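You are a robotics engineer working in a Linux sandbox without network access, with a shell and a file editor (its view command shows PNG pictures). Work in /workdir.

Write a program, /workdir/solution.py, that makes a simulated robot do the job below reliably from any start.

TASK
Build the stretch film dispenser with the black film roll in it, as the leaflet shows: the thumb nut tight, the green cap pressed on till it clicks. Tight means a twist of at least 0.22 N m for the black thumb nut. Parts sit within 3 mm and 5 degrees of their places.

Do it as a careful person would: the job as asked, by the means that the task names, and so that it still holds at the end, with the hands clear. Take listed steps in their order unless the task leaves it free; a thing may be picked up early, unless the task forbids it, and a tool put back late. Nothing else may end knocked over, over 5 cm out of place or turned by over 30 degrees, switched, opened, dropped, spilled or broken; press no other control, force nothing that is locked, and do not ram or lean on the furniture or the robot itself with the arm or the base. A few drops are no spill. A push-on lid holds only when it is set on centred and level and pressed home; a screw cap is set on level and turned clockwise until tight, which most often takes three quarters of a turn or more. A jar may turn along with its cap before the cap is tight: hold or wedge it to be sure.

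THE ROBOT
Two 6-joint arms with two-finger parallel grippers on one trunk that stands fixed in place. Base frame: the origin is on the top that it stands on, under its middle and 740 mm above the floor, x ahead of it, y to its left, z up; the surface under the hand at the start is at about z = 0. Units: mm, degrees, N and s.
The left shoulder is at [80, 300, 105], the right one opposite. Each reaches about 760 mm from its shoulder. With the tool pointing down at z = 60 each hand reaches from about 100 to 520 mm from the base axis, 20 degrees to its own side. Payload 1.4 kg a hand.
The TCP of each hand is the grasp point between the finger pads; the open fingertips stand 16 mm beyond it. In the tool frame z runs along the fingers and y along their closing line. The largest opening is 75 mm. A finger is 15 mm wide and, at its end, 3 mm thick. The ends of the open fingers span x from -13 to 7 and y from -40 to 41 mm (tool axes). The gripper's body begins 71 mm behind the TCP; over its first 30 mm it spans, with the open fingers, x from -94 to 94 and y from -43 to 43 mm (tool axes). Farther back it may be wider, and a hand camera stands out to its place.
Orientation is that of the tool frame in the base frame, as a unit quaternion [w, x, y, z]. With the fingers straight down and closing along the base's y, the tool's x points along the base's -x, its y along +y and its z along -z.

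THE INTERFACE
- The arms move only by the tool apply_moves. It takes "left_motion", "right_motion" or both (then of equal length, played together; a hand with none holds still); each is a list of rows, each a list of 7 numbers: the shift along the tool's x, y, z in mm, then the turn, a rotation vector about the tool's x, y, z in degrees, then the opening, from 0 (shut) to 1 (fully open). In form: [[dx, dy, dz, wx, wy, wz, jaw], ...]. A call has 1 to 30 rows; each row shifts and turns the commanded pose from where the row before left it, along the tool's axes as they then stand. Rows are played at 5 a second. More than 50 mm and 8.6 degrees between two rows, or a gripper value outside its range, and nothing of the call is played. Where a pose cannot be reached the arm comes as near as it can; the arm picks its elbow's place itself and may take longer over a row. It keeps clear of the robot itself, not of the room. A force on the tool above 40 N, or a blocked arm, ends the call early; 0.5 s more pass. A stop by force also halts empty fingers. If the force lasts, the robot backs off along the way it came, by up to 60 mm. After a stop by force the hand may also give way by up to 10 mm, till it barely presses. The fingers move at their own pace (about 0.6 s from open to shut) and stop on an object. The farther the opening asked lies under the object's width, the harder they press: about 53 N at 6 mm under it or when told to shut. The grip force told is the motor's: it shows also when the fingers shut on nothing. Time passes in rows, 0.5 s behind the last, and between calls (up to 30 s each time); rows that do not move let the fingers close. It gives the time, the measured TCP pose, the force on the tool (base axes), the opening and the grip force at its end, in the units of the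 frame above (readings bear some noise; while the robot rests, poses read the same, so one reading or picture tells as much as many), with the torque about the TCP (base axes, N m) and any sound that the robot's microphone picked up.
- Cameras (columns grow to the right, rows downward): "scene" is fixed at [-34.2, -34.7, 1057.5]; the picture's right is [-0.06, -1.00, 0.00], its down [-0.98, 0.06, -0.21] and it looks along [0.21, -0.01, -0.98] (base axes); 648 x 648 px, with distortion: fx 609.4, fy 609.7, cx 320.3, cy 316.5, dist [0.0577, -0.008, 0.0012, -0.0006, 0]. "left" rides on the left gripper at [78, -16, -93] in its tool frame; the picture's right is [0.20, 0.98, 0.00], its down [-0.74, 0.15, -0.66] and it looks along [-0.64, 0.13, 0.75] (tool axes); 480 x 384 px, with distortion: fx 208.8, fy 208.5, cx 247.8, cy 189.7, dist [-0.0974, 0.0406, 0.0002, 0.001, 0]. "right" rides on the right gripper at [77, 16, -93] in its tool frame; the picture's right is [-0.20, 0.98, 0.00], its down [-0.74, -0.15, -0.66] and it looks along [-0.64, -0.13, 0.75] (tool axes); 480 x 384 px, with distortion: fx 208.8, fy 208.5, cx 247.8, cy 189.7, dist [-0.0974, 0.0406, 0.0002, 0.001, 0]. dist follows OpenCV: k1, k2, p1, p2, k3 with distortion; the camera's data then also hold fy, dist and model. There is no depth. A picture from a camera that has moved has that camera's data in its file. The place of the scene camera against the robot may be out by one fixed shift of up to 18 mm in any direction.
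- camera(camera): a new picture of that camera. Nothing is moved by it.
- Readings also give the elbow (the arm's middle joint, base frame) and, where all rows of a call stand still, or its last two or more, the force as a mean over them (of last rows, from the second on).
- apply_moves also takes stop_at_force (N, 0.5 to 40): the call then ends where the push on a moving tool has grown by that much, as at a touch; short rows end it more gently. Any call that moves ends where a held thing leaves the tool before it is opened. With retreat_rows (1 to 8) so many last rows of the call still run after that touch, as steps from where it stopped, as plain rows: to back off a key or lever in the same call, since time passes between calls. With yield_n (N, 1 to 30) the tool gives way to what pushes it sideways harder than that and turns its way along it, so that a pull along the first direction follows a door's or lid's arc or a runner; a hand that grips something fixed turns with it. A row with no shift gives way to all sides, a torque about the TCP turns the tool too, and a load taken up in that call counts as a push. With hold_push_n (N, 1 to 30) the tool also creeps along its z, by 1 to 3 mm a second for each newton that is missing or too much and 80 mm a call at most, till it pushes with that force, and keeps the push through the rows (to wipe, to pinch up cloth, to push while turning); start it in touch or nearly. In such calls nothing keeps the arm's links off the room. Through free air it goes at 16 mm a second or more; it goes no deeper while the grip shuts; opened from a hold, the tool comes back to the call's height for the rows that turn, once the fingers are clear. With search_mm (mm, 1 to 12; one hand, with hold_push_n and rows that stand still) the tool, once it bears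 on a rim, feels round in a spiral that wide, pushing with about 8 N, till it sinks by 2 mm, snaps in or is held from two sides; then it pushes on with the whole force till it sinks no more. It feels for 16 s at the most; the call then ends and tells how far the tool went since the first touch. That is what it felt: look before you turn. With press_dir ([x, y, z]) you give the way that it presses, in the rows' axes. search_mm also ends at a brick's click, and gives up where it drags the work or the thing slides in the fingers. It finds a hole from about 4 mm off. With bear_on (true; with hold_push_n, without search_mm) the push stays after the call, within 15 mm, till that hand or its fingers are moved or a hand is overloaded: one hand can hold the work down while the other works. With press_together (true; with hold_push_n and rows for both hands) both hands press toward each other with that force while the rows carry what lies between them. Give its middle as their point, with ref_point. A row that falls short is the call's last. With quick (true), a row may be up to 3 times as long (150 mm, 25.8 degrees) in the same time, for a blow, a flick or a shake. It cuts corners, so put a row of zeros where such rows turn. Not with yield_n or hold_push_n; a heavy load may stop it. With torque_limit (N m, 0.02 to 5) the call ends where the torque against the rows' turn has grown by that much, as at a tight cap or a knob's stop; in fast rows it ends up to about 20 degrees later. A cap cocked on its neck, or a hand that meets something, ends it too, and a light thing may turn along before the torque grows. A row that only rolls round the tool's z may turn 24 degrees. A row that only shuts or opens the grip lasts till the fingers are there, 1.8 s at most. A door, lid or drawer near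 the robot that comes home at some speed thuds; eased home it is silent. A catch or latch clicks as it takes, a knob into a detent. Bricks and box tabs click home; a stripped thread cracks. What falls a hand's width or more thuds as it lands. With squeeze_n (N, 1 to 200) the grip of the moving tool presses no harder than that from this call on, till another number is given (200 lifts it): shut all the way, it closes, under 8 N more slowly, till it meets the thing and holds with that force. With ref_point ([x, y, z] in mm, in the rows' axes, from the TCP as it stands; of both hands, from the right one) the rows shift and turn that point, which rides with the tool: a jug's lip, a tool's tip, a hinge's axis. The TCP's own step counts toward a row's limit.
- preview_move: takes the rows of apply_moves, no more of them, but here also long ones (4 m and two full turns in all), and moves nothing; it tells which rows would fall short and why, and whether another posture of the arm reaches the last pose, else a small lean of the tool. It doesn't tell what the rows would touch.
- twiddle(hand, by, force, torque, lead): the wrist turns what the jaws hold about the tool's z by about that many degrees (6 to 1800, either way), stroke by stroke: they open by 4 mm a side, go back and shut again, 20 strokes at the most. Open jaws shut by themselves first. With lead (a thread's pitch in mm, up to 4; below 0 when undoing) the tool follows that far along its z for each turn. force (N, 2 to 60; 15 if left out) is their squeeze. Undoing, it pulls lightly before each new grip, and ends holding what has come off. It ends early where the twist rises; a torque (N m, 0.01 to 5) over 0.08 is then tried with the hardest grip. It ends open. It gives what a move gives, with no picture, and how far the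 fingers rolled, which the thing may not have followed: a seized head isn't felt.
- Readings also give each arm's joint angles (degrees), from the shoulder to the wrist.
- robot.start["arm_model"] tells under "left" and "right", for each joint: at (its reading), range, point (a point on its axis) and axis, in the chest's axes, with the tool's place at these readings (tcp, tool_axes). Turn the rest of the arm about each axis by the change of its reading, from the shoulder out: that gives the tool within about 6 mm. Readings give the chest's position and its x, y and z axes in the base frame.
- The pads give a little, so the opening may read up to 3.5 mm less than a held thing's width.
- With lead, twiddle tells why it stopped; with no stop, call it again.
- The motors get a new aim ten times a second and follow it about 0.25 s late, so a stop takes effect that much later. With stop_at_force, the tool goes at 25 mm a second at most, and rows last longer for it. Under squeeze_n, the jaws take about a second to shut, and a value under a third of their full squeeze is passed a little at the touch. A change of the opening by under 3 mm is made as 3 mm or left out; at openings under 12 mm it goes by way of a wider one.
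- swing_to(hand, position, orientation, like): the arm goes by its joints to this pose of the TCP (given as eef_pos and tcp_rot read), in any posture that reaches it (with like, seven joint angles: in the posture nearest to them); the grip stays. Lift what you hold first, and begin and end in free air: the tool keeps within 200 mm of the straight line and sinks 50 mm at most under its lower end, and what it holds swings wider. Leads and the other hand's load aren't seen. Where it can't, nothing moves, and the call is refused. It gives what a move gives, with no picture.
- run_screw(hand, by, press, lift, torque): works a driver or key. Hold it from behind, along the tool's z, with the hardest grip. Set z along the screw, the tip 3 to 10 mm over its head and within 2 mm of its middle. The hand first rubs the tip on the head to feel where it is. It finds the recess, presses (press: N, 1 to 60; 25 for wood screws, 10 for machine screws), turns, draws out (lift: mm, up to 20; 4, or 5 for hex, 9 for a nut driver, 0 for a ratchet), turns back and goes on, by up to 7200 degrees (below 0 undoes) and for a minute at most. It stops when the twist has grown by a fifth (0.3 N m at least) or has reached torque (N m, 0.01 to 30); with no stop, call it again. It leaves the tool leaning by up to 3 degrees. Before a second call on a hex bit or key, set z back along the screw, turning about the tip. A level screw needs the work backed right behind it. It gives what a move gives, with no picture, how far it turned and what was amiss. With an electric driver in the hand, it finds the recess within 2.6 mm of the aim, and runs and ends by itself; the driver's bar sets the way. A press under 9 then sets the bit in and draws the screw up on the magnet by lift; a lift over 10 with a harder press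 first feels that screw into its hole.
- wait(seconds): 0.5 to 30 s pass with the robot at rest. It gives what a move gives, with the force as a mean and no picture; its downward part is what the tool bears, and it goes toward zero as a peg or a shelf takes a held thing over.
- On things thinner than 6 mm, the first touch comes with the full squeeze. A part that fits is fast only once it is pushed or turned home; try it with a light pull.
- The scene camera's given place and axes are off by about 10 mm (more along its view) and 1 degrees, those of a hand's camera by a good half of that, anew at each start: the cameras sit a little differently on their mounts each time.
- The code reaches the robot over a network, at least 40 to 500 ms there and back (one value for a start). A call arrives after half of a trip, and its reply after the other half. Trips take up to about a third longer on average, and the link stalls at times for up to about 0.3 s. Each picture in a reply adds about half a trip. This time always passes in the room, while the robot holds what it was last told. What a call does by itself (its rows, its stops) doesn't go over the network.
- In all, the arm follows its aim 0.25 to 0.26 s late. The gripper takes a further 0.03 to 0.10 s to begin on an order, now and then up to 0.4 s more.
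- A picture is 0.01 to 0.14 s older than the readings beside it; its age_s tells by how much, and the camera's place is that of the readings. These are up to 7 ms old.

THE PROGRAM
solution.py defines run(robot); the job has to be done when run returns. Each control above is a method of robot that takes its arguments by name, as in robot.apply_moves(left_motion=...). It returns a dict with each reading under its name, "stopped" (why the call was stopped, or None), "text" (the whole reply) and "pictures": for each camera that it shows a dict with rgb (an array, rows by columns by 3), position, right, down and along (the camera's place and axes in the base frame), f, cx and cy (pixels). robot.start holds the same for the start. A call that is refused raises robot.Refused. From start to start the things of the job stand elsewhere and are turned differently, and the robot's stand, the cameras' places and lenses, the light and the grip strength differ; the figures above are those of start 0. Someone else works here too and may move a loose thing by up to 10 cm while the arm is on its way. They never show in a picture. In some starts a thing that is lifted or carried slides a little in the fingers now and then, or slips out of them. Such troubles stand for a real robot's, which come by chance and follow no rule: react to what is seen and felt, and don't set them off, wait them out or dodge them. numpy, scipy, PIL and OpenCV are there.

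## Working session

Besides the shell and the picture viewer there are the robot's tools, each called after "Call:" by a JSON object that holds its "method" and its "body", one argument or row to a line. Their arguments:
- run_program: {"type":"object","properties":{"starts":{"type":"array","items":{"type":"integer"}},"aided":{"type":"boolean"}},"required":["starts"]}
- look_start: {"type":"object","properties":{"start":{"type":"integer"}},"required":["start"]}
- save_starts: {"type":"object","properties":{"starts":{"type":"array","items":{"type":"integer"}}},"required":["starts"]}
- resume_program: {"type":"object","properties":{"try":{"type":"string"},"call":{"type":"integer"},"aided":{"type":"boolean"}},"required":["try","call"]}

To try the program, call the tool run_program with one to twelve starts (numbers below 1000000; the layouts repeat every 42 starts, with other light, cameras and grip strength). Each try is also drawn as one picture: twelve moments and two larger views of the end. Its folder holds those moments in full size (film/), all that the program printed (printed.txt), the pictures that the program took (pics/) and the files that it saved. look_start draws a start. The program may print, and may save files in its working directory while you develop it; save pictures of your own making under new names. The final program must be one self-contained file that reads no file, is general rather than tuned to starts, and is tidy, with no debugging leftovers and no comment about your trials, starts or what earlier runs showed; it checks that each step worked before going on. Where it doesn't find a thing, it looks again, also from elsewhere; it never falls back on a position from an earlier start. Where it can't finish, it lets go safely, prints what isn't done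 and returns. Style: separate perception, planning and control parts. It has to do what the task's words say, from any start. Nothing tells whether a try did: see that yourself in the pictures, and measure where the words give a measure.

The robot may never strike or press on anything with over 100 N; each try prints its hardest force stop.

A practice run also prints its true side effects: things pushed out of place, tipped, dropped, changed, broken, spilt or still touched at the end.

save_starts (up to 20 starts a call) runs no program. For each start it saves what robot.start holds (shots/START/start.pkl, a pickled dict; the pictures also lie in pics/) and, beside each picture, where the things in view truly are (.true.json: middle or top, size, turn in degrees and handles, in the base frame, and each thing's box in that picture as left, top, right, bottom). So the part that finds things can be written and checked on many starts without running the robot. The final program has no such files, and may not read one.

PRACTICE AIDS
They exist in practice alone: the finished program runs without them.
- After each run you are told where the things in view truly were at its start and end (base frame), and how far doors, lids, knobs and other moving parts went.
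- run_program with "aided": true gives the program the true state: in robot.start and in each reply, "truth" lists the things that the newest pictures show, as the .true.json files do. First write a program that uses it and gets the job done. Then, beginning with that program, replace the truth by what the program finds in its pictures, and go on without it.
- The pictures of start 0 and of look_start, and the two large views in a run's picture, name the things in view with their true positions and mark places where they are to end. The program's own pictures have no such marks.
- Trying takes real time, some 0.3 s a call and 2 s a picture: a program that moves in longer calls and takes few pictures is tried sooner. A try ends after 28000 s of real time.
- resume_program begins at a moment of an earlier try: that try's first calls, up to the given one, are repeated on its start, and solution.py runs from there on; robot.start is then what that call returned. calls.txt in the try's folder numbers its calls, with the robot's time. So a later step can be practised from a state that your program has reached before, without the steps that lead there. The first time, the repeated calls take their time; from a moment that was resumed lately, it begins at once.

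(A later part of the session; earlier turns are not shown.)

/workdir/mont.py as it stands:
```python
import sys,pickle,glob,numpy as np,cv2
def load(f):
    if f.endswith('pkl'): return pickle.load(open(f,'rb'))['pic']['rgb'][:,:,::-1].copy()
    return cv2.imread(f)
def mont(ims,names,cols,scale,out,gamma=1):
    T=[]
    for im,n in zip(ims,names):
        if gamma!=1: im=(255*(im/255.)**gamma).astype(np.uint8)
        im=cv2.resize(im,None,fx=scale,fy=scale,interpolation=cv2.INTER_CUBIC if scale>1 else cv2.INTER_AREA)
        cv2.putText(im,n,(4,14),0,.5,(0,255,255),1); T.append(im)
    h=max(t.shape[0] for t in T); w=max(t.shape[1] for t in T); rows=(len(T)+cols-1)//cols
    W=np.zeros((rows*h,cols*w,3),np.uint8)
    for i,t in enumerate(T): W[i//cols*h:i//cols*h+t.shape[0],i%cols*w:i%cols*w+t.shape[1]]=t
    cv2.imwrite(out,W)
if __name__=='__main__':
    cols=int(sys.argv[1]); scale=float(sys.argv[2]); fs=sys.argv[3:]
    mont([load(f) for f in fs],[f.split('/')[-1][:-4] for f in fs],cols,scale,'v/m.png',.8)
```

```bash
cd /workdir && cat src/s7*.py | head -420
```

```text
from s6_control import *  # BUILD: drop

# ======================================================================================
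# The job
# ======================================================================================

# A part in a hand, with its pose in the tool's frame.
Load = namedtuple("Load", "part side held")


class Handler:
    """Skills that join perception, planning and control: to look, to travel, to take and to set down."""

    STATIONS = (35, 250, -90), (60, 320, -90), (45, 270, 0), (25, 260, 65)
    SPARE_STATIONS = (-10, 300, -30), (75, 330, -40), (65, 220, 50), (10, 330, 20)
    PARK = -20, 230, 80

    def __init__(self, robot):
        self.rig = Rig(robot)
        self.bench = Bench(self.rig.calibration)
        self.planner = Planner(self.rig.chains, self.bench, self.allowed)
        self.load = None
        self.surveys = 0
        for side in SIDES:
            view = View(side, robot.start["pictures"][side], self.rig.stance)
            self.rig.calibration.adopt(self.rig.calibration.fit(view, fingers=True).search())

    def look(self, name, shade=1.2):
        view = self.rig.picture(name)
        view.mat, view.shade = self.bench.mats.get(name), shade
        return view

    def carried(self):
        return Placed(self.load.part.body, self.rig.tool(self.load.side) @ self.load.held)

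    def loaded(self, side):
        return self.load is not None and self.load.side == side

    def check_grip(self):
        if abs(self.rig.gap(self.load.side) - self.load.part.width + 1.5) > 4.5:
            raise Setback(f"the {self.load.part.name} is not in the fingers")

    def ceiling(self, side):
        """The height of the tool from which it, and what it holds, clears the rods."""
        if not self.loaded(side):
            return CRUISE + 20
        return CRUISE + np.linalg.norm(self.load.held[:3, 3]) + 5

    def rise(self, side):
        if self.rig.tool(side)[2, 3] < self.ceiling(side) - 8:
            self.rig.go(side, *self.planner.column(side, self.rig.tool(side), self.ceiling(side)), stride=20)

    def descent(self, side, goal):
        return self.planner.column(side, goal, self.ceiling(side))[::-1] + [goal]

    def allowed(self, side, goal):
        """Whether the robot would let a hand come down to a pose. That can't be told while the other one is out."""
        if not self.parked(other_side(side)):
            return True
        ascent = self.planner.column(side, self.rig.tool(side), self.ceiling(side))[-1:]
        top, *descent = self.descent(side, raised(goal, -2))
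        return self.rig.allows(side, ascent + self.planner.crossing(side, ascent[0], top) + descent)

    def travel(self, side, goal):
        """Goes up, across, and down to a pose."""
        self.rise(side)
        top, *descent = self.descent(side, goal)
        self.rig.go(side, *self.planner.crossing(side, self.rig.tool(side), top))
        if self.rig.miss(side, goal) > 5:
            self.rig.go(side, *descent, stride=20)

    def parked(self, side):
        return self.rig.miss(side, self.planner.station(side, *self.PARK)) < 15

    def park(self, side):
        if not self.parked(side):
            self.travel(side, self.planner.station(side, *self.PARK))

    def park_both(self):
        for side in SIDES:
            self.rise(side)
        for side in sorted(SIDES, key=lambda side: abs(self.rig.tool(side)[1, 3]), reverse=True):
            self.park(side)

    def survey(self):
        """Looks over the bench with all cameras, each time from other places. Finds the fixtures; gives the pictures."""
        stations = (self.STATIONS, self.SPARE_STATIONS + self.STATIONS[::2])[self.surveys % 2]
        self.surveys += 1
        self.park_both()
        views = []
        for side in SIDES:
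            self.rig.set_gap(side, FULL_GAP)
            for station in (*stations, self.PARK):
                self.travel(side, self.planner.station(side, *station))
                views.append(self.look(side, shade=0))
        views.append(self.look("scene", shade=0))
        if not self.bench.mats:
            self.bench.learn_mat(views)
        if not self.bench.find_fixtures(views):
            raise Setback("the dispenser base is not to be seen")
        return views

    def examine(self, side, part, doubt):
        """Looks closely at a loose part, and tells how far it is from where it was thought to be."""
        guess = self.bench.loose[part]
        thing = self.bench.examine(self.look(side), part, guess, doubt)
        if thing is None:
            raise Setback(f"the {part.name} is not where it was")
        return np.linalg.norm(thing.middle - guess.middle) + 0.3 * angle_between(thing.axis, guess.axis)

    def plan_fetch(self, part, sides):
        if part not in self.bench.loose:
            raise Setback(f"the {part.name} is not to be seen")
        grasp, spots = self.planner.fetching(part, self.bench.loose[part], sides)
        if grasp.cost > 2 * Planner.TOUCH:
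            raise Setback(f"no way to take the {part.name}")
        return grasp, spots

    def reach_for(self, part):
        """Brings open fingers around a part, looking on the way. Gives the grasp and the spots of its plan."""
        rig, bench, hovering = self.rig, self.bench, None
        for _ in range(6):
            if hovering is None:
                self.park_both()
            grasp, spots = self.plan_fetch(part, [hovering] if hovering else SIDES)
            side, planned = grasp.side, bench.loose[part]
            hover = self.planner.above(side, grasp.frame, max(part.body.height - part.hold, 15) + 50)
            if hovering and angle_between(hover[:3, 0], rig.tool(side)[:3, 0]) < 20 and rig.miss(side, hover) < 25:
                rig.go(side, hover)
            else:
                rig.set_gap(side, FULL_GAP)
                self.travel(side, hover)
            moved = self.examine(side, part, 10)
            first, hovering = hovering is None, side if moved < 20 else None
            if first or moved > 8:
                continue
            rig.set_gap(side, grasp.gap)
            goal = shifted(grasp.frame, bench.loose[part].middle - planned.middle)
            near = self.planner.above(side, goal, 20)
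            rig.settle(side, shifted(hover, goal[:3, 3] - grasp.frame[:3, 3]), tolerance=2)
            rig.go(side, near, stride=12)
            if self.examine(side, part, 3) > 6:
                rig.go(side, hover, stride=12)
                continue
            goal = self.planner.following(grasp, part, planned, bench.loose[part])
            rig.settle(side, self.planner.above(side, goal, 14), tolerance=1.5)
            rig.go(side, goal, stride=6)
            rig.settle(side, goal, tries=3)
            return grasp, spots
        raise Setback(f"the {part.name} does not stay in its place")

    def take(self, part):
        """Takes a part up. Gives the spots where it has to be set down for another grasp, if it has to."""
        grasp, spots = self.reach_for(part)
        side, thing = grasp.side, self.bench.loose.pop(part)
        self.rig.set_gap(side, 0)
        self.load = Load(part, side, grasp.held)
        self.check_grip()
        clear = shifted(self.rig.tool(side), self.planner.drag(thing))
        self.rig.go(side, raised(clear, 1), self.planner.above(side, clear, 25), stride=6)
        self.check_grip()
        self.rise(side)
        return spots

    def release(self):
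        part, side, _ = self.load
        self.load = None
        self.rig.set_gap(side, release_gap(part))
        self.rise(side)

    def set_down(self, spots):
        """Stands the held part on one of some spots."""
        part, side, held = self.load
        _, goal = self.planner.setting_down(side, part, held, spots, self.planner.space(part), checked=True)
        if goal is None:
            raise Setback(f"no place to set the {part.name} down")
        self.travel(side, self.planner.above(side, goal, 20))
        self.rig.settle(side, self.planner.above(side, goal, 20), tolerance=2)
        self.rig.push(side, raised(goal, -3))
        self.rig.relax(side, raised(goal, -3))
        place = self.carried().middle
        self.release()
        self.bench.loose[part] = Placed(part.body, pose((*place[:2], self.bench.ground(place))))


class Builder(Handler):
    """The steps of the leaflet."""

    ATTEMPTS = 6
    PROBES = (0, 0), (0, 0), (2, 0), (-2, 0), (0, 1.8), (0, -1.8), (4, 0), (-4, 0)
    TWIST = 0.45

    def __init__(self, robot):
        super().__init__(robot)
        self.eyes, self.tried = [], set()

    def post_observer(self, side, part, busy):
        """Sends the other hand to watch a hand that will go through some poses at a part's seat."""
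        other = other_side(side)
        lookout = self.planner.lookout(other, carry(self.bench.base, part.seat), busy, release_gap(part), part)
        self.eyes = [side, "scene" if lookout is None else other]
        if lookout is not None:
            self.rig.set_gap(other, FULL_GAP)
            self.travel(other, lookout)

    def follow_base(self, name):
        """Finds the base again with one camera, and tells how far it has moved."""
        before = self.bench.base
        if not self.bench.follow_base(self.look(name), [self.carried()] if self.load else []):
            raise Setback("the dispenser base is not where it was")
        return np.abs(carry(self.bench.base, BASE.hull) - carry(before, BASE.hull)).max()

    def bring_over(self):
        """Carries the held part to above its seat, with the other hand watching. Gives the way to put it on."""
        part, side, held = self.load
        for _ in range(3):
            way = self.planner.mounting(side, part, held, self.planner.space(part))
            if way.cost > 2 * Planner.TOUCH:
                raise Setback(f"no way to put the {part.name} on")
            busy = [self.planner.over_seat(part, held, way.yaw, height)
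                    for height in (CRUISE - 6, part.entries[0], way.release)]
            self.park(other_side(side))
            self.travel(side, busy[0])
            self.post_observer(side, part, busy)
            if self.follow_base(self.eyes[1]) < 15:
                return way
        raise Setback("the dispenser base does not stay in its place")

    def gauge(self, slide):
        """Measures how the part lies in the hand, against the base."""
        self.check_grip()
        part, side, _ = self.load
        views = [self.look(name) for name in self.eyes]
        for doubts in ((slide, slide, slide), (6, 6, 10)):
            guess = self.carried().doubted(doubts, np.array((1, 1, part.angular)) * doubts[2])
            thing = self.bench.measure(views, part, guess)
            if thing:
                self.load = Load(part, side, inverse(self.rig.tool(side)) @ thing.frame)
                return
        raise Setback(f"the {part.name} is not to be seen in the hand")

    def aim(self, yaw, height):
        return self.planner.over_seat(self.load.part, self.load.held, yaw, height)

    def foot(self):
        return self.carried().position[2]

    def align(self, yaw, height, probe):
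        """Holds the part over its seat, but for a probe's shift ahead of the hand and aside. Gives the tool's pose."""
        side = self.load.side
        shift = turn((bearing(self.rig.tool(side)[:, 1]) - 90) * UP) @ (*probe, 0)
        for _ in range(4):
            self.gauge(1.5)
            goal = shifted(self.aim(yaw, height), shift)
            miss = self.rig.miss(side, goal)
            self.rig.settle(side, goal, self.load.held[:3, 3], tolerance=0.5, tries=7)
            if miss < 2.5:
                break
        return goal

    def thread(self, yaw, entry):
        """Gets the held part's hole over what ends at a height."""
        part, side, _ = self.load
        for probe in self.PROBES:
            aim = hover = self.align(yaw, entry + 6, probe)
            for depth in (15, 22):
                self.rig.push(side, raised(hover, -depth), stride=3, start=aim)
                aim = raised(hover, -depth)
                if self.foot() < entry - 2.5:
                    self.rig.relax(side, aim)
                    return
            self.rig.push(side, raised(hover, 2), start=aim)
        raise Setback(f"the {part.name} does not go on")

    def lower(self, yaw, height):
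        """Lowers the held part in steps, to a height or till it stops."""
        side = self.load.side
        while self.foot() > height + 1:
            before = self.foot()
            goal = self.aim(yaw, max(before - 22, height - 2))
            self.rig.push(side, goal)
            if self.foot() > before - 3 or before - 22 < height:
                self.rig.relax(side, goal)
                break

    def put_on(self):
        part, side, _ = self.load
        self.tried.add(part)
        way = self.bring_over()
        self.gauge(3)
        self.rig.go(side, self.aim(way.yaw, part.entries[0] + 13), stride=10)
        self.rig.sounds.clear()
        for entry in part.entries:
            self.lower(way.yaw, entry + 14)
            self.thread(way.yaw, entry)
        self.lower(way.yaw, way.release)
        self.release()

    def seated(self, part, views):
        """Looks for a part on its seat, and notes it as mounted if it is there."""
        known = self.bench.mounted.pop(part, twist([*part.seat, 0, 0, 90]))
        guess = Placed(part.body, self.bench.base @ known).doubted((0.6, 0.6, 3), (0.7, 0.7, 8 * (part.body is NUT)))
        thing = self.bench.measure(views, part, guess)
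        if thing and thing.support > Bench.PLAIN:
            frame = inverse(self.bench.base) @ thing.frame
            if frame[2, 3] < part.seat[2] + 3.5:
                self.bench.mounted[part] = twist([*part.seat[:2], frame[2, 3], 0, 0, bearing(frame[:, 0])])
        return part in self.bench.mounted

    def check_seat(self, part, *cameras):
        self.rig.calibration.loosen(BASE, (1.5, 1.5, 0.7))
        if not self.seated(part, [self.look(name) for name in cameras]):
            raise Setback(f"the {part.name} is not on its seat")

    def mount(self, part):
        if part in self.bench.mounted:
            return
        for _ in range(4):
            spots = self.take(part)
            if spots is None:
                break
            self.set_down(spots)
        else:
            raise Setback(f"no grasp of the {part.name} leads to its seat")
        self.put_on()
        self.check_seat(part, *self.eyes)

    def grip_point(self, part):
        return carry(self.bench.base @ self.bench.mounted[part], part.hold * UP)

    def tighten(self, part):
        """Turns the nut stroke by stroke, till it is home and withstands the twist two times running."""
        rig, gap, stops = self.rig, release_gap(part) + 4, 0
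        strokes = {side: self.planner.stroke(side, part, self.grip_point(part), gap) for side in SIDES}
        side = min(SIDES, key=lambda side: strokes[side][0])
        _, tilt, headings = strokes[side]
        if tilt is None:
            raise Setback(f"no room to turn the {part.name}")
        self.park(other_side(side))
        rig.set_gap(side, gap)
        self.travel(side, raised(pinching(self.grip_point(part), headings[0], tilt), 25))
        self.check_seat(part, side)
        rig.settle(side, raised(pinching(self.grip_point(part), headings[0], tilt), 20), tolerance=1.5)
        for _ in range(int(3600 / (headings[0] - headings[-1]))):
            rig.settle(side, pinching(self.grip_point(part), headings[0], tilt))
            rig.set_gap(side, 0)
            if abs(rig.gap(side) - part.width + 1.5) > 4.5:
                raise Setback(f"the {part.name} is not in the fingers")
            start = rig.tool(side)
            point = carry(start, PAD)
            arc = [raised(turned_about(start, point, (heading - headings[0]) * UP), -1.5) for heading in headings]
            stop = rig.move(side, *arc, start=start, torque_limit=self.TWIST)
            stops = stops + 1 if stop and "torque" in stop else 0
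            rig.set_gap(side, gap)
            reached = int(np.abs(wrapped(headings + 90 - bearing(rig.tool(side)[:, 1]))).argmin())
            rig.go(side, *[pinching(self.grip_point(part), heading, tilt) for heading in headings[reached::-1]])
            self.check_seat(part, side)
            if stops >= 2 and self.bench.mounted[part][2, 3] < NUT_HOME + 3:
                self.rise(side)
                return
        raise Setback(f"the {part.name} does not get tight")

    def press(self, part):
        """Presses the cap with shut fingertips till it clicks."""
        if self.rig.heard("snap"):
            return
        rig, top = self.rig, carry(self.bench.base @ self.bench.mounted[part], part.body.height * UP)
        side = min(SIDES, key=lambda side: self.planner.pressing(side, part, top)[0])
        self.park(other_side(side))
        rig.set_gap(side, 0)
        self.travel(side, raised(self.planner.pressing(side, part, top)[1], 20))
        self.check_seat(part, side)
        top = carry(self.bench.base @ self.bench.mounted[part], part.body.height * UP)
        touch = self.planner.pressing(side, part, top)[1]
        aim = raised(touch, 6)
        rig.settle(side, aim, FINGERTIP.mean(0), tries=6)
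        for depth in range(6, 73, 6):
            rig.push(side, raised(touch, -depth), stride=3, start=aim)
            aim = raised(touch, -depth)
            if rig.heard("snap") or rig.tool(side)[2, 3] < touch[2, 3] - 8:
                break
        rig.push(side, raised(touch, 20), stride=8, start=aim)
        self.rise(side)
        if not rig.heard("snap"):
            raise Setback(f"the {part.name} has not clicked")

    def free_hands(self):
        """Sets down what is held, opens the fingers and parks both hands."""
        if self.load:
            try:
                self.check_grip()
                self.rise(self.load.side)
                self.park(other_side(self.load.side))
                self.set_down(self.planner.free_spots(self.load.part))
            except Setback:
                self.load = None
        for side in SIDES:
            self.rig.set_gap(side, max(self.rig.opening[side], min(FULL_GAP, round(self.rig.gap(side) + 14))))
        for _ in range(3):
            with suppress(Setback):
                self.park_both()
                break

    def view_seat(self, side, part):
        lookout = self.planner.lookout(side, carry(self.bench.base, part.seat), [], 0, part)
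        if lookout is not None:
            self.travel(side, lookout)
        view = self.look(side)
        self.park(side)
        return view

    def recover(self, part):
        """Frees the hands and finds out anew where everything is."""
        self.free_hands()
        views = self.survey()
        if part in self.tried:
            self.seated(part, [self.view_seat(side, part) for side in SIDES])
        self.bench.find_parts(views)

    def attempt(self, part):
```

```bash
cd /workdir && sed -n 418,450p src/s7*.py; cat src/s4*.py
```

```text
        self.bench.find_parts(views)

    def attempt(self, part):
        """Does a part's step of the leaflet, recovering from setbacks, and tells whether that worked."""
        finish = {NUT: self.tighten, CAP: self.press}.get(part.body)
        for number in range(self.ATTEMPTS):
            try:
                if number or not self.surveys:
                    self.recover(part)
                self.mount(part)
                if finish:
                    finish(part)
                return True
            except Setback as setback:
                print(f"Setback: {setback}")
        return False


def run(robot):
    builder = Builder(robot)
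    for number, part in enumerate(PARTS):
        if not builder.attempt(part):
            print("Not done:", ", ".join(part.name for part in PARTS[number:]))
            break
    else:
        print("The dispenser is built.")
    builder.free_hands()
from s3_calibration import *  # BUILD: drop

# ======================================================================================
# Perception: finding things on the bench
# ======================================================================================


def resting(body, lean=0.0, heading=0.0, ground=0.0):
    """The pose of a body that lies on the ground with its middle over the origin and its axis leaned."""
    rotation = turn(heading * UP) @ turn([0, lean, 0])
    middle = rotation[:, 2] * body.height / 2
    return pose((-middle[0], -middle[1], ground - (body.hull @ rotation[2]).min()), rotation)


def spun(thing):
    """The thing, and for the nut also the other ways that its corners may point."""
    return [replace(thing, frame=thing.frame @ twist([0, 0, 0, 0, 0, angle]))
            for angle in ((0, 15, 30) if thing.body is NUT else (0,))]


class Chart:
    """The bench from above: the colours of several pictures, laid on level planes."""

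    CELL = 3.0
    CELLS = np.mgrid[0:660:CELL, -600:600:CELL].transpose(1, 2, 0)

    def __init__(self, calibration, views, screens=(), focus=None):
        """screens are known things: what lies behind them counts as not seen. focus: the one point of interest."""
        self.views, self.cameras, self.open, self.planes = views, [], [], {}
        for view in views:
            camera = calibration.camera(view)
            calibration.cover(view, np.inf if focus is None else carry(inverse(camera), focus)[2])
            hulls = [hull for thing in screens for hull in thing.hulls(camera)]
            self.cameras.append(camera)
            self.open.append(np.float32((view.covered | view.silhouette(hulls, border=5)) == 0))

    def share(self, colour, height):
        """For each cell of a plane, the share of the pictures that show a colour there, and their weight."""
        if (colour, height) not in self.planes:
            size = self.CELLS.shape[1::-1]
            coarse = cv2.resize(self.CELLS, None, fx=0.25, fy=0.25, interpolation=cv2.INTER_AREA)
            coarse = np.dstack([coarse, np.full(coarse.shape[:2], height)])
            total = weight = 0
            for view, camera, shown in zip(self.views, self.cameras, self.open):
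                points = carry(inverse(camera), coarse)
                distance = np.linalg.norm(points, axis=-1)
                worth = np.maximum(camera[2, 3] - height, 0) / distance * (points[..., 2] > 0.4 * distance)
                worth *= np.minimum(2 * view.focal[0] / distance, 1.2) ** 2
                pixels = cv2.resize(np.float32(view.project(points)), size)
                worth = cv2.resize(np.float32(worth), size) * cv2.remap(shown, pixels, None, cv2.INTER_LINEAR)
                total = total + worth * cv2.remap(view.likeness(colour), pixels, None, cv2.INTER_LINEAR)
                weight = weight + worth
            self.planes[colour, height] = total / (weight + 0.02), weight
        return self.planes[colour, height]

    def response(self, body, frame, colour):
        """For each cell, how well a body with this pose about it explains a colour: inside it, and none around it."""
        hull = carry(frame, body.hull)
        reach = int(np.abs(hull[:, :2]).max() / self.CELL) + 6
        aside = Placed(body, frame).aside(self.CELL * np.mgrid[-reach:reach + 1, -reach:reach + 1].transpose(1, 2, 0))
        kernels = [np.float32(kernel / kernel.sum()) for kernel in (aside < 0, (aside > 3) & (aside < 13))]
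        low, tall, scores = hull[:, 2].min(), np.ptp(hull[:, 2]), []
        for level in (0.6,) if tall < 40 else (0.2, 0.55, 0.85):
            share, weight = self.share(colour, 3 * round((low + level * tall) / 3))
            seen = np.minimum(weight * 10, 1)
            inside, around = (cv2.filter2D(share * seen, -1, kernel) / np.maximum(cv2.filter2D(seen, -1, kernel), 0.6)
                              for kernel in kernels)
            scores.append(inside * (1 - around))
        return np.mean(scores, axis=0)

    def match(self, thing, colour):
        """From 0 to 1, how well a thing's silhouettes match a colour in the pictures."""
        total = weight = 0
        for view, camera, shown in zip(self.views, self.cameras, self.open):
            distance = np.linalg.norm(camera[:3, 3] - thing.middle)
            slack = int(np.ceil(5 * view.focal[0] / distance))
            inside = view.silhouette(thing.hulls(camera))
            if inside.any():
                shown = shown * (view.silhouette(thing.hulls(camera, thing.body.marks)) == 0)
                x, y, width, height = cv2.boundingRect(grown(inside, 3 * slack + 2))
                window = np.s_[y:y + height, x:x + width]
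                inside, seen, likeness = inside[window], shown[window], (view.likeness(colour) * shown)[window]
                around, means = grown(inside, 2 * slack + 1) - grown(inside, 1), []
                for kernel, like in ((inside, likeness), (around, likeness * (1 - view.likeness(MAT)[window]))):
                    sums = [cv2.matchTemplate(np.pad(image, slack), np.float32(kernel), cv2.TM_CCORR) for image in (like, seen)]
                    means.append(sums[0] / np.maximum(sums[1], 5))
                worth = min(2 * view.focal[0] / distance, 1.2) ** 2 * seen[inside > 0].mean() ** 2
                total += worth * (means[0] * (1 - means[1]) ** 2).max()
                weight += worth
        return total / (weight + 0.03 * len(self.views))

    def find(self, body, colour, rests):
        """The body at its likeliest pose, or None. rests are poses, each with a mask of the cells where it can be."""
        peaks = []
        for frame, allowed in rests:
            if allowed.any():
                response = self.response(body, frame, colour) * allowed
                for cell in np.argwhere((response > 0.12) & (response == ndimage.maximum_filter(response, 11))):
                    peaks.append((response[tuple(cell)], Placed(body, shifted(frame, (*self.CELLS[tuple(cell)], 0)))))
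        things = [thing for _, thing in sorted(peaks, key=lambda peak: -peak[0])[:6]]
        things = [replace(thing, support=self.match(thing, colour)) for thing in things]
        return max(things, key=lambda thing: thing.support, default=None)

    def clutter(self, allowed):
        """Points that fill all that stands on the bench and is neither mat nor one of the screens."""
        standing, points = allowed, []
        for height in range(6, 160, 12):
            share, weight = self.share(MAT, height)
            standing = ndimage.binary_opening(standing & (share < 0.3) & (weight > 0.15), np.ones((3, 3)))
            cells = self.CELLS[::2, ::2][standing[::2, ::2]]
            points.append(np.c_[cells, np.full(len(cells), height)])
        return np.concatenate(points)


# A part as fitted to a picture, and how much speaks for that.
Sighting = namedtuple("Sighting", "evidence thing fit")


class Bench:
    """What is known of the bench: the fixtures, the loose parts, the mounted parts and the clutter."""

    FAINT, HELD, PLAIN, SURE = 0.15, 0.42, 0.5, 0.68

    def __init__(self, calibration):
        self.calibration = calibration
        self.mats = {}
        self.loose, self.mounted = {}, {}
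        self.clutter = np.empty((0, 3))
        feet = np.array([np.linalg.norm(Chart.CELLS - chain.foot[:2], axis=-1) for chain in calibration.chains.values()])
        self.off_robot = (feet.min(0) > 115) & (np.linalg.norm(Chart.CELLS, axis=-1) > 65)
        self.in_reach = self.off_robot & (feet.min(0) < 600)

    @property
    def base(self):
        return self.calibration.fixture(BASE)

    def fixtures(self):
        return [Placed(body, self.calibration.fixture(body)) for body in self.calibration.fixtures]

    def stack(self):
        return [Placed(part.body, self.base @ frame) for part, frame in self.mounted.items()]

    def others(self, part=None):
        return self.stack() + [thing for other, thing in self.loose.items() if other is not part]

    def learn_mat(self, views):
        """Takes each camera's colour for the mat from what it shows most on the bench."""
        cells = Chart.CELLS[30:160:4, 80:320:4].reshape(-1, 2)
        samples = {view.name: [] for view in views}
        for view in views:
            self.calibration.cover(view)
            points = carry(inverse(self.calibration.camera(view)), np.c_[cells, np.zeros(len(cells))])
            pixels = view.project(points)
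            samples[view.name].append(view.at(view.tones, pixels[view.shows(pixels) & (points[:, 2] > 0)]))
        for name, tones in samples.items():
            tones = np.concatenate(tones)
            for reach in (0.3, 0.1, 0.05):
                tones = tones[np.linalg.norm((tones - np.median(tones, axis=0))[:, :2], axis=1) < reach]
            self.mats[name] = np.median(tones, axis=0)
        for view in views:
            view.mat = self.mats[view.name]

    def find_fixture(self, body, colour, chart):
        plate = Body(body.name, body.solids[:1])
        found = chart.find(plate, colour, [(resting(plate, 0, yaw), self.in_reach) for yaw in range(-90, 90, 5)])
        if found:
            self.calibration.set_fixture(body, found.frame)
        return found

    def find_fixtures(self, views):
        """Finds the base and the board, and calibrates the arms and the cameras on them."""
        earlier = self.base if BASE in self.calibration.fixtures else None
        if earlier is not None:
            self.calibration.loosen(BASE, (6, 6, 2))
            if self.calibration.calibrate(views, self.stack(), [BASE]) >= 4:
                return True
        chart = Chart(self.calibration, views)
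        self.find_fixture(BOARD, TAN, chart)
        if not self.find_fixture(BASE, BLUE, chart):
            return False
        trial = self.calibration.twin()
        trial.calibrate(views, [])
        ways = [trial.fixture(BASE), trial.fixture(BASE) @ resting(BASE, 0, 180)]
        for body, frame in ((body, trial.fixture(body)) for body in trial.fixtures):
            if body is BASE and self.mounted:
                frame = max(ways, key=lambda way: way[:3, 0] @ earlier[:3, 0])
            elif body is BASE:
                frame = max(ways, key=lambda way: sum(
                    trial.fit(view, [Placed(BASE, way)], fixtures=[]).refine().result.merit for view in views))
            self.calibration.set_fixture(body, frame)
        return self.calibration.calibrate(views, self.stack()) >= 2

    def grounds(self, part, allowed):
        """The heights at which a part may rest, each with the cells where that can be."""
        on = {thing.body: thing.aside(Chart.CELLS) < 0 for thing in self.fixtures()}
        board = on.get(BOARD, np.zeros_like(allowed))
        if part.colour == TAN:
            allowed = allowed & ~ndimage.binary_dilation(board, iterations=3)
        levels = ((0, ~board & ~on[BASE]), (BOARD_TOP, board), (BASE_TOP, on[BASE] | board & part.oblong))
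        return [(height, allowed & cells) for height, cells in levels]

    def spot(self, part, chart, allowed):
        """A part's rough pose by its colour, away from the other parts, or None."""
        for other in self.others(part):
            allowed = allowed & (other.aside(Chart.CELLS) > 3)
        grounds, found = self.grounds(part, allowed & self.in_reach), []
        standing = [(0, yaw) for yaw in range(0, 180, 10 if part.oblong else 180)]
        lying = [(90, yaw) for yaw in range(0, 180, 15) if part.body.height > 1.5 * part.width]
        for turns in (standing, lying):
            rests = [(resting(part.body, *angles, height), cells) for height, cells in grounds for angles in turns]
            if all(thing.support < self.PLAIN for thing in found):
                found += filter(None, [chart.find(part.body, part.colour, rests)])
        return max((thing for thing in found if thing.support > self.FAINT), key=lambda thing: thing.support, default=None)

    def find_parts(self, views):
        """Finds all parts that are not mounted, the large ones first, and then the clutter."""
        chart = Chart(self.calibration, views, self.stack())
        self.loose = {}
        for part in sorted(PARTS, key=lambda part: -part.width * part.body.height):
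            found = None if part in self.mounted else self.spot(part, chart, self.in_reach)
            if found:
                self.loose[part] = found
        self.clutter = Chart(self.calibration, views, self.fixtures() + self.others()).clutter(self.off_robot)

    def ground(self, place):
        """The height of what lies under a place."""
        tops = {BASE: BASE_TOP, BOARD: BOARD_TOP}
        return max([0.0] + [tops[thing.body] for thing in self.fixtures() if thing.aside(place) < 0])

    def fitted(self, chart, part, trials, **options):
        """The best of the fits to a picture that start from some poses of a part; an odd lean counts against one."""
        sightings = []
        for trial in trials:
            fit = self.calibration.fit(chart.views[0], [trial], self.others(part), **options).search(tries=2)
            thing = fit.found()
            thing.support *= 0.7 + 0.3 * np.sqrt(chart.match(thing, part.colour))
            oddness = 0.03 * (thing.lean > 8) + 0.06 * (np.abs(part.body.leans - thing.lean).min() > 8)
            sightings.append(Sighting((thing.support - oddness - 0.45) * fit.result.count[0], thing, fit))
        return max(sightings, key=lambda sighting: sighting.evidence)

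    def examine(self, view, part, guess, doubt):
        """A loose part's pose in a close picture, or None. It is sought at the guess first, then in all its rests."""
        chart = Chart(self.calibration, [view], self.stack(), guess.middle)
        loose = (doubt, doubt, 2), (4, 4, 8)
        if guess.lean < 12:
            guess, loose = guess.upright(), ((doubt, doubt, 4 if part.oblong else 1.5), (0, 0, 8 * part.angular))
        best = self.fitted(chart, part, [trial.doubted(*loose) for trial in spun(guess)], fixtures=[])
        others = []
        if best.thing.support < (self.SURE + 0.04 if doubt > 5 else self.PLAIN):
            rough = self.spot(part, chart, np.linalg.norm(Chart.CELLS - guess.middle[:2], axis=-1) < 130)
            others = self.rests(part, rough) if rough else []
        elif doubt > 5 and not part.reversible:
            others = [trial.doubted((2, 2, 0.5), (2, 2, 8)) for trial in spun(best.thing.flipped())]
        if others:
            other = self.fitted(chart, part, others, fixtures=[])
            best = other if other.evidence > best.evidence + 1 else best
        _, thing, fit = best
        if thing.support < self.PLAIN:
            return None
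        if thing.support > self.SURE and thing.lean < 1:
            self.calibration.adopt(fit)
            thing = replace(fit.found(), support=thing.support)
        self.loose[part] = thing.flipped() if part.reversible and thing.lean > 90 else thing
        return self.loose[part]

    def rests(self, part, rough):
        """Poses in which a part might rest at about a place: as seen, on any of its sides, or against a neighbour."""
        place = (*rough.middle[:2], 0)
        rests = [trial.doubted((5, 5, 1), (0, 0, 8)) for trial in spun(rough)]
        leans = [(lean, 2) for lean in part.body.leans if not (part.oblong or part.reversible and lean > 90)]
        if any(other.aside(place) < part.width / 2 + 10 for other in self.others(part) + self.fixtures()):
            rests.append(rough.doubted((5, 5, 2), (8, 8, 8)))
            leans += [(lean, 12) for lean in (25, 55) if not part.oblong]
        for lean, doubt in leans:
            for heading in range(0, 360, 45 if lean % 180 else 360):
                frame = shifted(resting(part.body, lean, heading, self.ground(place)), place)
                rests.append(Placed(part.body, frame).doubted((5, 5, 1.5), (doubt, doubt, 20)))
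        return rests

    def follow_base(self, view, blockers):
        """Corrects the base's place from a picture, and tells whether that shows it."""
        self.calibration.cover(view)
        self.calibration.loosen(BASE, (6, 6, 2))
        for solve in (PictureFit.refine, PictureFit.search_by_colour):
            fit = solve(self.calibration.fit(view, blockers=self.stack() + blockers, on_base=True))
            share, count = fit.support(BASE)
            if share > 0.5 and count > 20:
                self.calibration.adopt(fit)
                return True
        return False

    def measure(self, views, part, guess):
        """A part's pose against the base from several pictures in turn, or None if none of them shows it."""
        seen = []
        for view in views:
            chart = Chart(self.calibration, [view], focus=guess.middle)
            trials = [guess] if seen else spun(guess)
            _, thing, fit = self.fitted(chart, part, trials, fixtures=[BASE], on_base=True)
            before = self.base
            if thing.support > self.HELD:
                self.calibration.adopt(fit)
                guess = replace(thing, frame=self.base @ inverse(before) @ thing.frame).seen_from(view.told[:3, 3])
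                seen.append(thing.support)
        return replace(guess, support=max(seen)) if seen else None
```

```bash
cd /workdir && cat hooks.py lg dev.py dbg.py build.py ed.py
```

```text
# ---- development hooks (not part of the final program) ----
import pickle as _pk, time as _time, os as _os, traceback as _tb, functools as _ft
np.set_printoptions(suppress=True,linewidth=200,precision=1)
_S=dict(n=0,t=0,truth={},calls=0,log=None,job=None,tape=[])
def _log(*a): print('%4d %5.0f'%(_S['calls'],_S['t']),*a,file=_S['log'],flush=True)
def _short(p): return dict(zip([q.name for q in PARTS],'cork yellow roll red roller bar collar nut cap'.split())).get(p.name,p.name)
def _pack_view(v): return dict(name=v.name,stance={k:tuple(s) for k,s in v.stance.items()},png=cv2.imencode('.png',v.rgb.astype(np.uint8),[cv2.IMWRITE_PNG_COMPRESSION,1])[1],focal=v.focal,centre=v.centre,dist=v.distortion,told=v.told,mat=v.mat,shade=v.shade,truth=getattr(v,'truth',None))
def _pack(x):
    if isinstance(x,View): return ('view',_pack_view(x))
    if isinstance(x,Placed): return ('placed',x.body.name,x.frame,x.doubt,x.support)
    if isinstance(x,Part): return ('part',x.name)
    if isinstance(x,list): return ('list',[_pack(y) for y in x])
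    return ('raw',x)
def _state(b):
    c=b.calibration; return dict(values=c.values.copy(),cov=c.covariance.copy(),fix={k.name:v for k,v in c.fixtures.items()},mats=b.mats,loose={p.name:_pack(t) for p,t in b.loose.items()},mounted={p.name:f for p,f in b.mounted.items()},clutter=b.clutter)
def _snap(cls,name,say):
    old=getattr(cls,name)
    def new(self,*a,**k):
        n=_S['n']; _S['n']+=1; t0=_time.process_time()
        _pk.dump(dict(call=name,state=_state(self),args=[_pack(x) for x in a]),open(f'd/{n:03d}_{name}.pkl','wb'))
        b0=self.base if BASE in self.calibration.fixtures else None; r=old(self,*a,**k); _log(f'  #{n} {name}',say(self,r,b0,*a),'%.1fs'%(_time.process_time()-t0)); return r
    setattr(cls,name,new)
def _tr(part):
    t=_S['truth'].get(part.name); b=_S['truth'].get(BASE.name)
    return '' if not t or not b else f"truth {np.array(t['centre'][:2])-b['centre'][:2]} z{t['foot_top_z'][0]} tilt{t['tilt']} byaw{b['yaw']} b{b['centre'][:2]}"
def _rel(b,r):
    f=inverse(b.base)@r.frame; return f'in base {f[:3,3]} axis {np.degrees(f[:2,2])}'+(' yaw %.1f'%bearing(f[:,0]) if r.body is BAR else '')
_snap(Bench,'examine',lambda b,r,b0,v,p,g,*a:f'{_short(p)} '+('NONE' if r is None else f'moved {r.middle-g.middle} lean {r.lean:.0f} sup {r.support:.2f} rel {r.middle[:2]-b.base[:2,3]} ')+_tr(p))
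_snap(Bench,'measure',lambda b,r,b0,v,p,g,*a:f'{_short(p)} '+('NONE' if r is None else f'moved {r.position-g.position} {_rel(b,r)} sup {r.support:.2f} ')+_tr(p))
_snap(Bench,'follow_base',lambda b,r,b0,v,*a:f'{v.name} {r} {untwist(inverse(b0)@b.base)[[0,1,5]]}')
_snap(Bench,'find_fixtures',lambda b,r,b0,*a:f'{r} {b.base[:2,3]} {bearing(b.base[:,0]):.0f}')
_snap(Bench,'find_parts',lambda b,r,b0,*a:' '.join(f'{_short(p)}{t.middle[:2].round()}{100*t.support:.0f}' for p,t in b.loose.items()))
def _trace(cls,name,say=lambda s,r,*a:''):
    old=getattr(cls,name)
    def new(self,*a,**k):
        t0=_time.process_time()
        try: r=old(self,*a,**k)
        except Setback as e: _log(name,'SETBACK',e); raise
        _log(name,say(self,r,*a),'%.0fs'%(_time.process_time()-t0)); return r
    setattr(cls,name,new)
_trace(Handler,'plan_fetch',lambda s,r,p,*a:f'{_short(p)} {r[0].side} cost {r[0].cost:.1f} tilt {np.degrees(np.arctan2(-r[0].held[0,2],-r[0].held[2,2])):.0f} head {bearing(r[0].frame[:,1])-90:.0f} gap {r[0].gap} '+('DETOUR' if r[1] else ''))
_trace(Handler,'reach_for',lambda s,r,p:f'at {carry(s.rig.tool(r[0].side),PAD)-s.bench.loose[p].position}')
_trace(Handler,'take',lambda s,r,p:f'gap {s.rig.gap(s.load.side)}')
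_trace(Handler,'set_down')
_trace(Builder,'bring_over',lambda s,r:f'{r} {s.eyes}')
_trace(Builder,'align',lambda s,r,*a:f'{a[2]} off {s.carried().position-carry(r,s.load.held[:3,3])}')
_trace(Builder,'thread',lambda s,r,*a:f'foot {s.foot():.1f}')
_trace(Builder,'lower',lambda s,r,*a:f'to {a[1]} {_rel(s.bench,s.carried())}')
for _n in ('tighten','press','recover'): _trace(Builder,_n)
_trace(Builder,'attempt',lambda s,r,p:f'=========== {_short(p)} {r}')
class _Robot:
    def __init__(s,robot): s.r=robot; s.start=robot.start; s.Refused=robot.Refused
    def __getattr__(s,name):
        def call(**k):
            r=getattr(s.r,name)(**k); _S['calls']+=1; _S['t']=r.get('t',_S['t'])
            tr=r.get('truth') or []
            for t in (tr.get('things',[]) if isinstance(tr,dict) else tr): _S['truth'][t['name']]=t
            if name=='preview_move':
                if 'short' in r['text']: _log('    veto',r['text'][:150])
            elif name!='camera':
                extra=[l for l in r['text'].split('\n') if not l.startswith(('left_','right_','left joints','right joints','chest','t:'))]
                if extra: _log('    >>',[x for x in k if 'motion' in x],extra)
                for sd in SIDES:
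                    if np.linalg.norm(r[sd+'_force'])>18: _log('    force',sd,r[sd+'_force'])
            return r
        return call
_pic=Rig.picture
def _picture(self,name):
    v=_pic(self,name); v.truth=dict(_S['truth']); return v
Rig.picture=_picture
_run=run
def run(robot):
    _os.makedirs('d',exist_ok=True); _S['log']=open('log.txt','w'); _pk.dump({k:v for k,v in robot.start.items() if k!='text'},open('start.pkl','wb')); t0=_time.time()
    try: _run(_Robot(robot))
    except BaseException: _log(_tb.format_exc()); raise
    print('real %.0f cpu %.0f robot %.0f'%(_time.time()-t0,_time.process_time(),_S['t']))
_settle=Rig.settle
def _settle2(self,side,*a,**k):
    _settle(self,side,*a,**k)
    if np.linalg.norm(self.lag[side])>13: _log('    lag',self.lag[side])
Rig.settle=_settle2
Builder.ATTEMPTS=3
#!/bin/bash
# lg run [from] : shortened log
cut -c1-210 $(ls -d runs/$1* | head -1)/log.txt | sed -e 's/byaw.*\] / /' -e 's/np.float64(\([0-9]*\.[0-9]\)[0-9]*)/\1/g' -e 's/  */ /g' -e 's/\[ /[/g' -e 's/ \]/]/g' | awk -v f=${2:-0} -v t=${3:-99999} '$1>=f && $1<=t || !($1+0>0)'
# helpers for offline work
import sys,pickle,glob,json,time,os; sys.path.insert(0,'/workdir/src'); sys.path.insert(0,'/workdir')
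for _m in sorted(glob.glob('/workdir/src/s*.py')): exec('from %s import *'%os.path.basename(_m)[:-3])
from mont import mont
np.set_printoptions(suppress=True,linewidth=200,precision=2)
KEY=dict(zip('cork yellow roll red roller bar collar nut cap'.split(),PARTS)); SHORT={p.name:k for k,p in KEY.items()}
def quat(q): return Rotation.from_quat([q[1],q[2],q[3],q[0]]).as_matrix()
def stance_of(r): return {s:Stance(pose(r[s+'_eef_pos'],quat(r[s+'_tcp_rot'])),np.array(r[s+'_joint angles'])[Chain.JOINTS],r[s+'_finger_gap']) for s in SIDES}
def load(fn):
    d=pickle.load(open(fn,'rb')); return View(d['cam'],d['pic'],{k:Stance(*v) for k,v in d['stance'].items()}),d
def draw(f,sc=2,gamma=.7,crop=None):
    v=f.view; im=cv2.resize((255*(v.rgb[:,:,::-1]/255)**gamma).astype(np.uint8),None,fx=sc,fy=sc,interpolation=cv2.INTER_CUBIC)
    e,px,n,own,_=f.scene(v).samples(f.result.values)
    if len(px):
        off,st=v.nearest_edges(px,n,e.tint,.8)
        for p,o,s in zip(px,off,st): cv2.circle(im,tuple(((p+.5)*sc-.5).round().astype(int)),1,(0,255,255) if abs(o)<.8 and s>.22 else (255,0,255),-1)
    return im if crop is None else im[crop[1]*sc:crop[3]*sc,crop[0]*sc:crop[2]*sc]
NAMED={b.name:b for b in [BASE,BOARD]+[p.body for p in PARTS]}; PART={p.name:p for p in PARTS}
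def unpack(x):
    k=x[0]
    if k=='view':
        d=x[1]; R=d['told']; v=View(d['name'],dict(rgb=cv2.imdecode(d['png'],1),f=d['focal'][0],fy=d['focal'][1],cx=d['centre'][0],cy=d['centre'][1],dist=d['dist'],right=R[:3,0],down=R[:3,1],along=R[:3,2],position=R[:3,3]),{k:Stance(*s) for k,s in d['stance'].items()}); v.mat=d['mat']; v.shade=d.get('shade',1.2); v.truth=d['truth']; return v
    if k=='placed': return Placed(NAMED[x[1]],*x[2:])
    if k=='part': return PART[x[1]]
    if k=='list': return [unpack(y) for y in x[1]]
    return x[1]
def snap(run,n):
    """bench, call name and arguments of a recorded perception call"""
    run=glob.glob(f'/workdir/runs/{run}*')[0] if not os.path.isdir(run) else run; d=pickle.load(open(glob.glob(f'{run}/d/{n:03d}_*')[0],'rb')); st=pickle.load(open(run+'/start.pkl','rb')); s=d['state']
    C=Calibration({k:Chain(st,k) for k in SIDES}); C.values,C.covariance,C.fixtures=s['values'],s['cov'],{NAMED[k]:v for k,v in s['fix'].items()}
    B=Bench(C); B.mats,B.loose,B.mounted,B.clutter=s['mats'],{PART[k]:unpack(v) for k,v in s['loose'].items()},{PART[k]:v for k,v in s['mounted'].items()},s['clutter']
    return B,d['call'],[unpack(a) for a in d['args']]
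def around(im,f,size=110,sc=2):
    v=f.view; c=v.project(carry(f.place(f.result.values)[0],(0,0,f.things[0].body.height/2))) if f.things else v.size/2; c=np.clip(c,size,v.size-size).astype(int); return im[(c[1]-size)*sc:(c[1]+size)*sc,(c[0]-size)*sc:(c[0]+size)*sc]
from dev import *
# replays recorded perception calls and draws the chosen fits: dbg.py run n [n...]
ims=[];names=[]
of=Bench.fitted
def fitted(s,chart,part,trials,**k):
    S=of(s,chart,part,trials,**k); _,t,f=S; m=chart.match(t,part.colour); print('   ',f.view.name,len(trials),'sup %.2f colour %.2f met %.0f/%.0f'%(t.support,m,f.result.met[0],f.result.count[0]),'lean %.0f'%t.lean,t.middle,f.result.met[1:],f.result.count[1:])
    im=draw(f); ims.append(im if FULL else cv2.resize(around(draw(f,4),f,SZ,4),(440,440),interpolation=cv2.INTER_AREA)); names.append(f'{N} {f.view.name} {t.support:.2f}'); return S
SZ=int(os.environ.get("SZ",55)); Bench.fitted=fitted; FULL='full' in sys.argv
for N in [int(a) for a in sys.argv[2:] if a!='full']:
    B,call,a=snap(sys.argv[1],N); print(N,call); r=getattr(B,call)(*a)
mont(ims,names,min(len(ims),2 if FULL else 4),.6 if FULL else .7,'v/m.png')
import glob,sys,re
text='\n'.join(''.join(l for l in open(f) if '# BUILD: drop' not in l) for f in sorted(glob.glob('/workdir/src/s*.py')))
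text=re.sub(r'\n{4,}','\n\n\n',text)
if len(sys.argv)>1: text+='\n\n'+open('/workdir/hooks.py').read()
open('/workdir/solution.py','w').write(text); compile(text,'s','exec'); print(text.count('\n'),'lines')
def ed(n,*pairs):
    import glob
    f=glob.glob(f'/workdir/src/s{n}_*.py')[0] if isinstance(n,int) else n; s=open(f).read()
    for a,b in zip(pairs[::2],pairs[1::2]):
        assert s.count(a)==1,(f,s.count(a),a); s=s.replace(a,b)
    open(f,'w').write(s)
```

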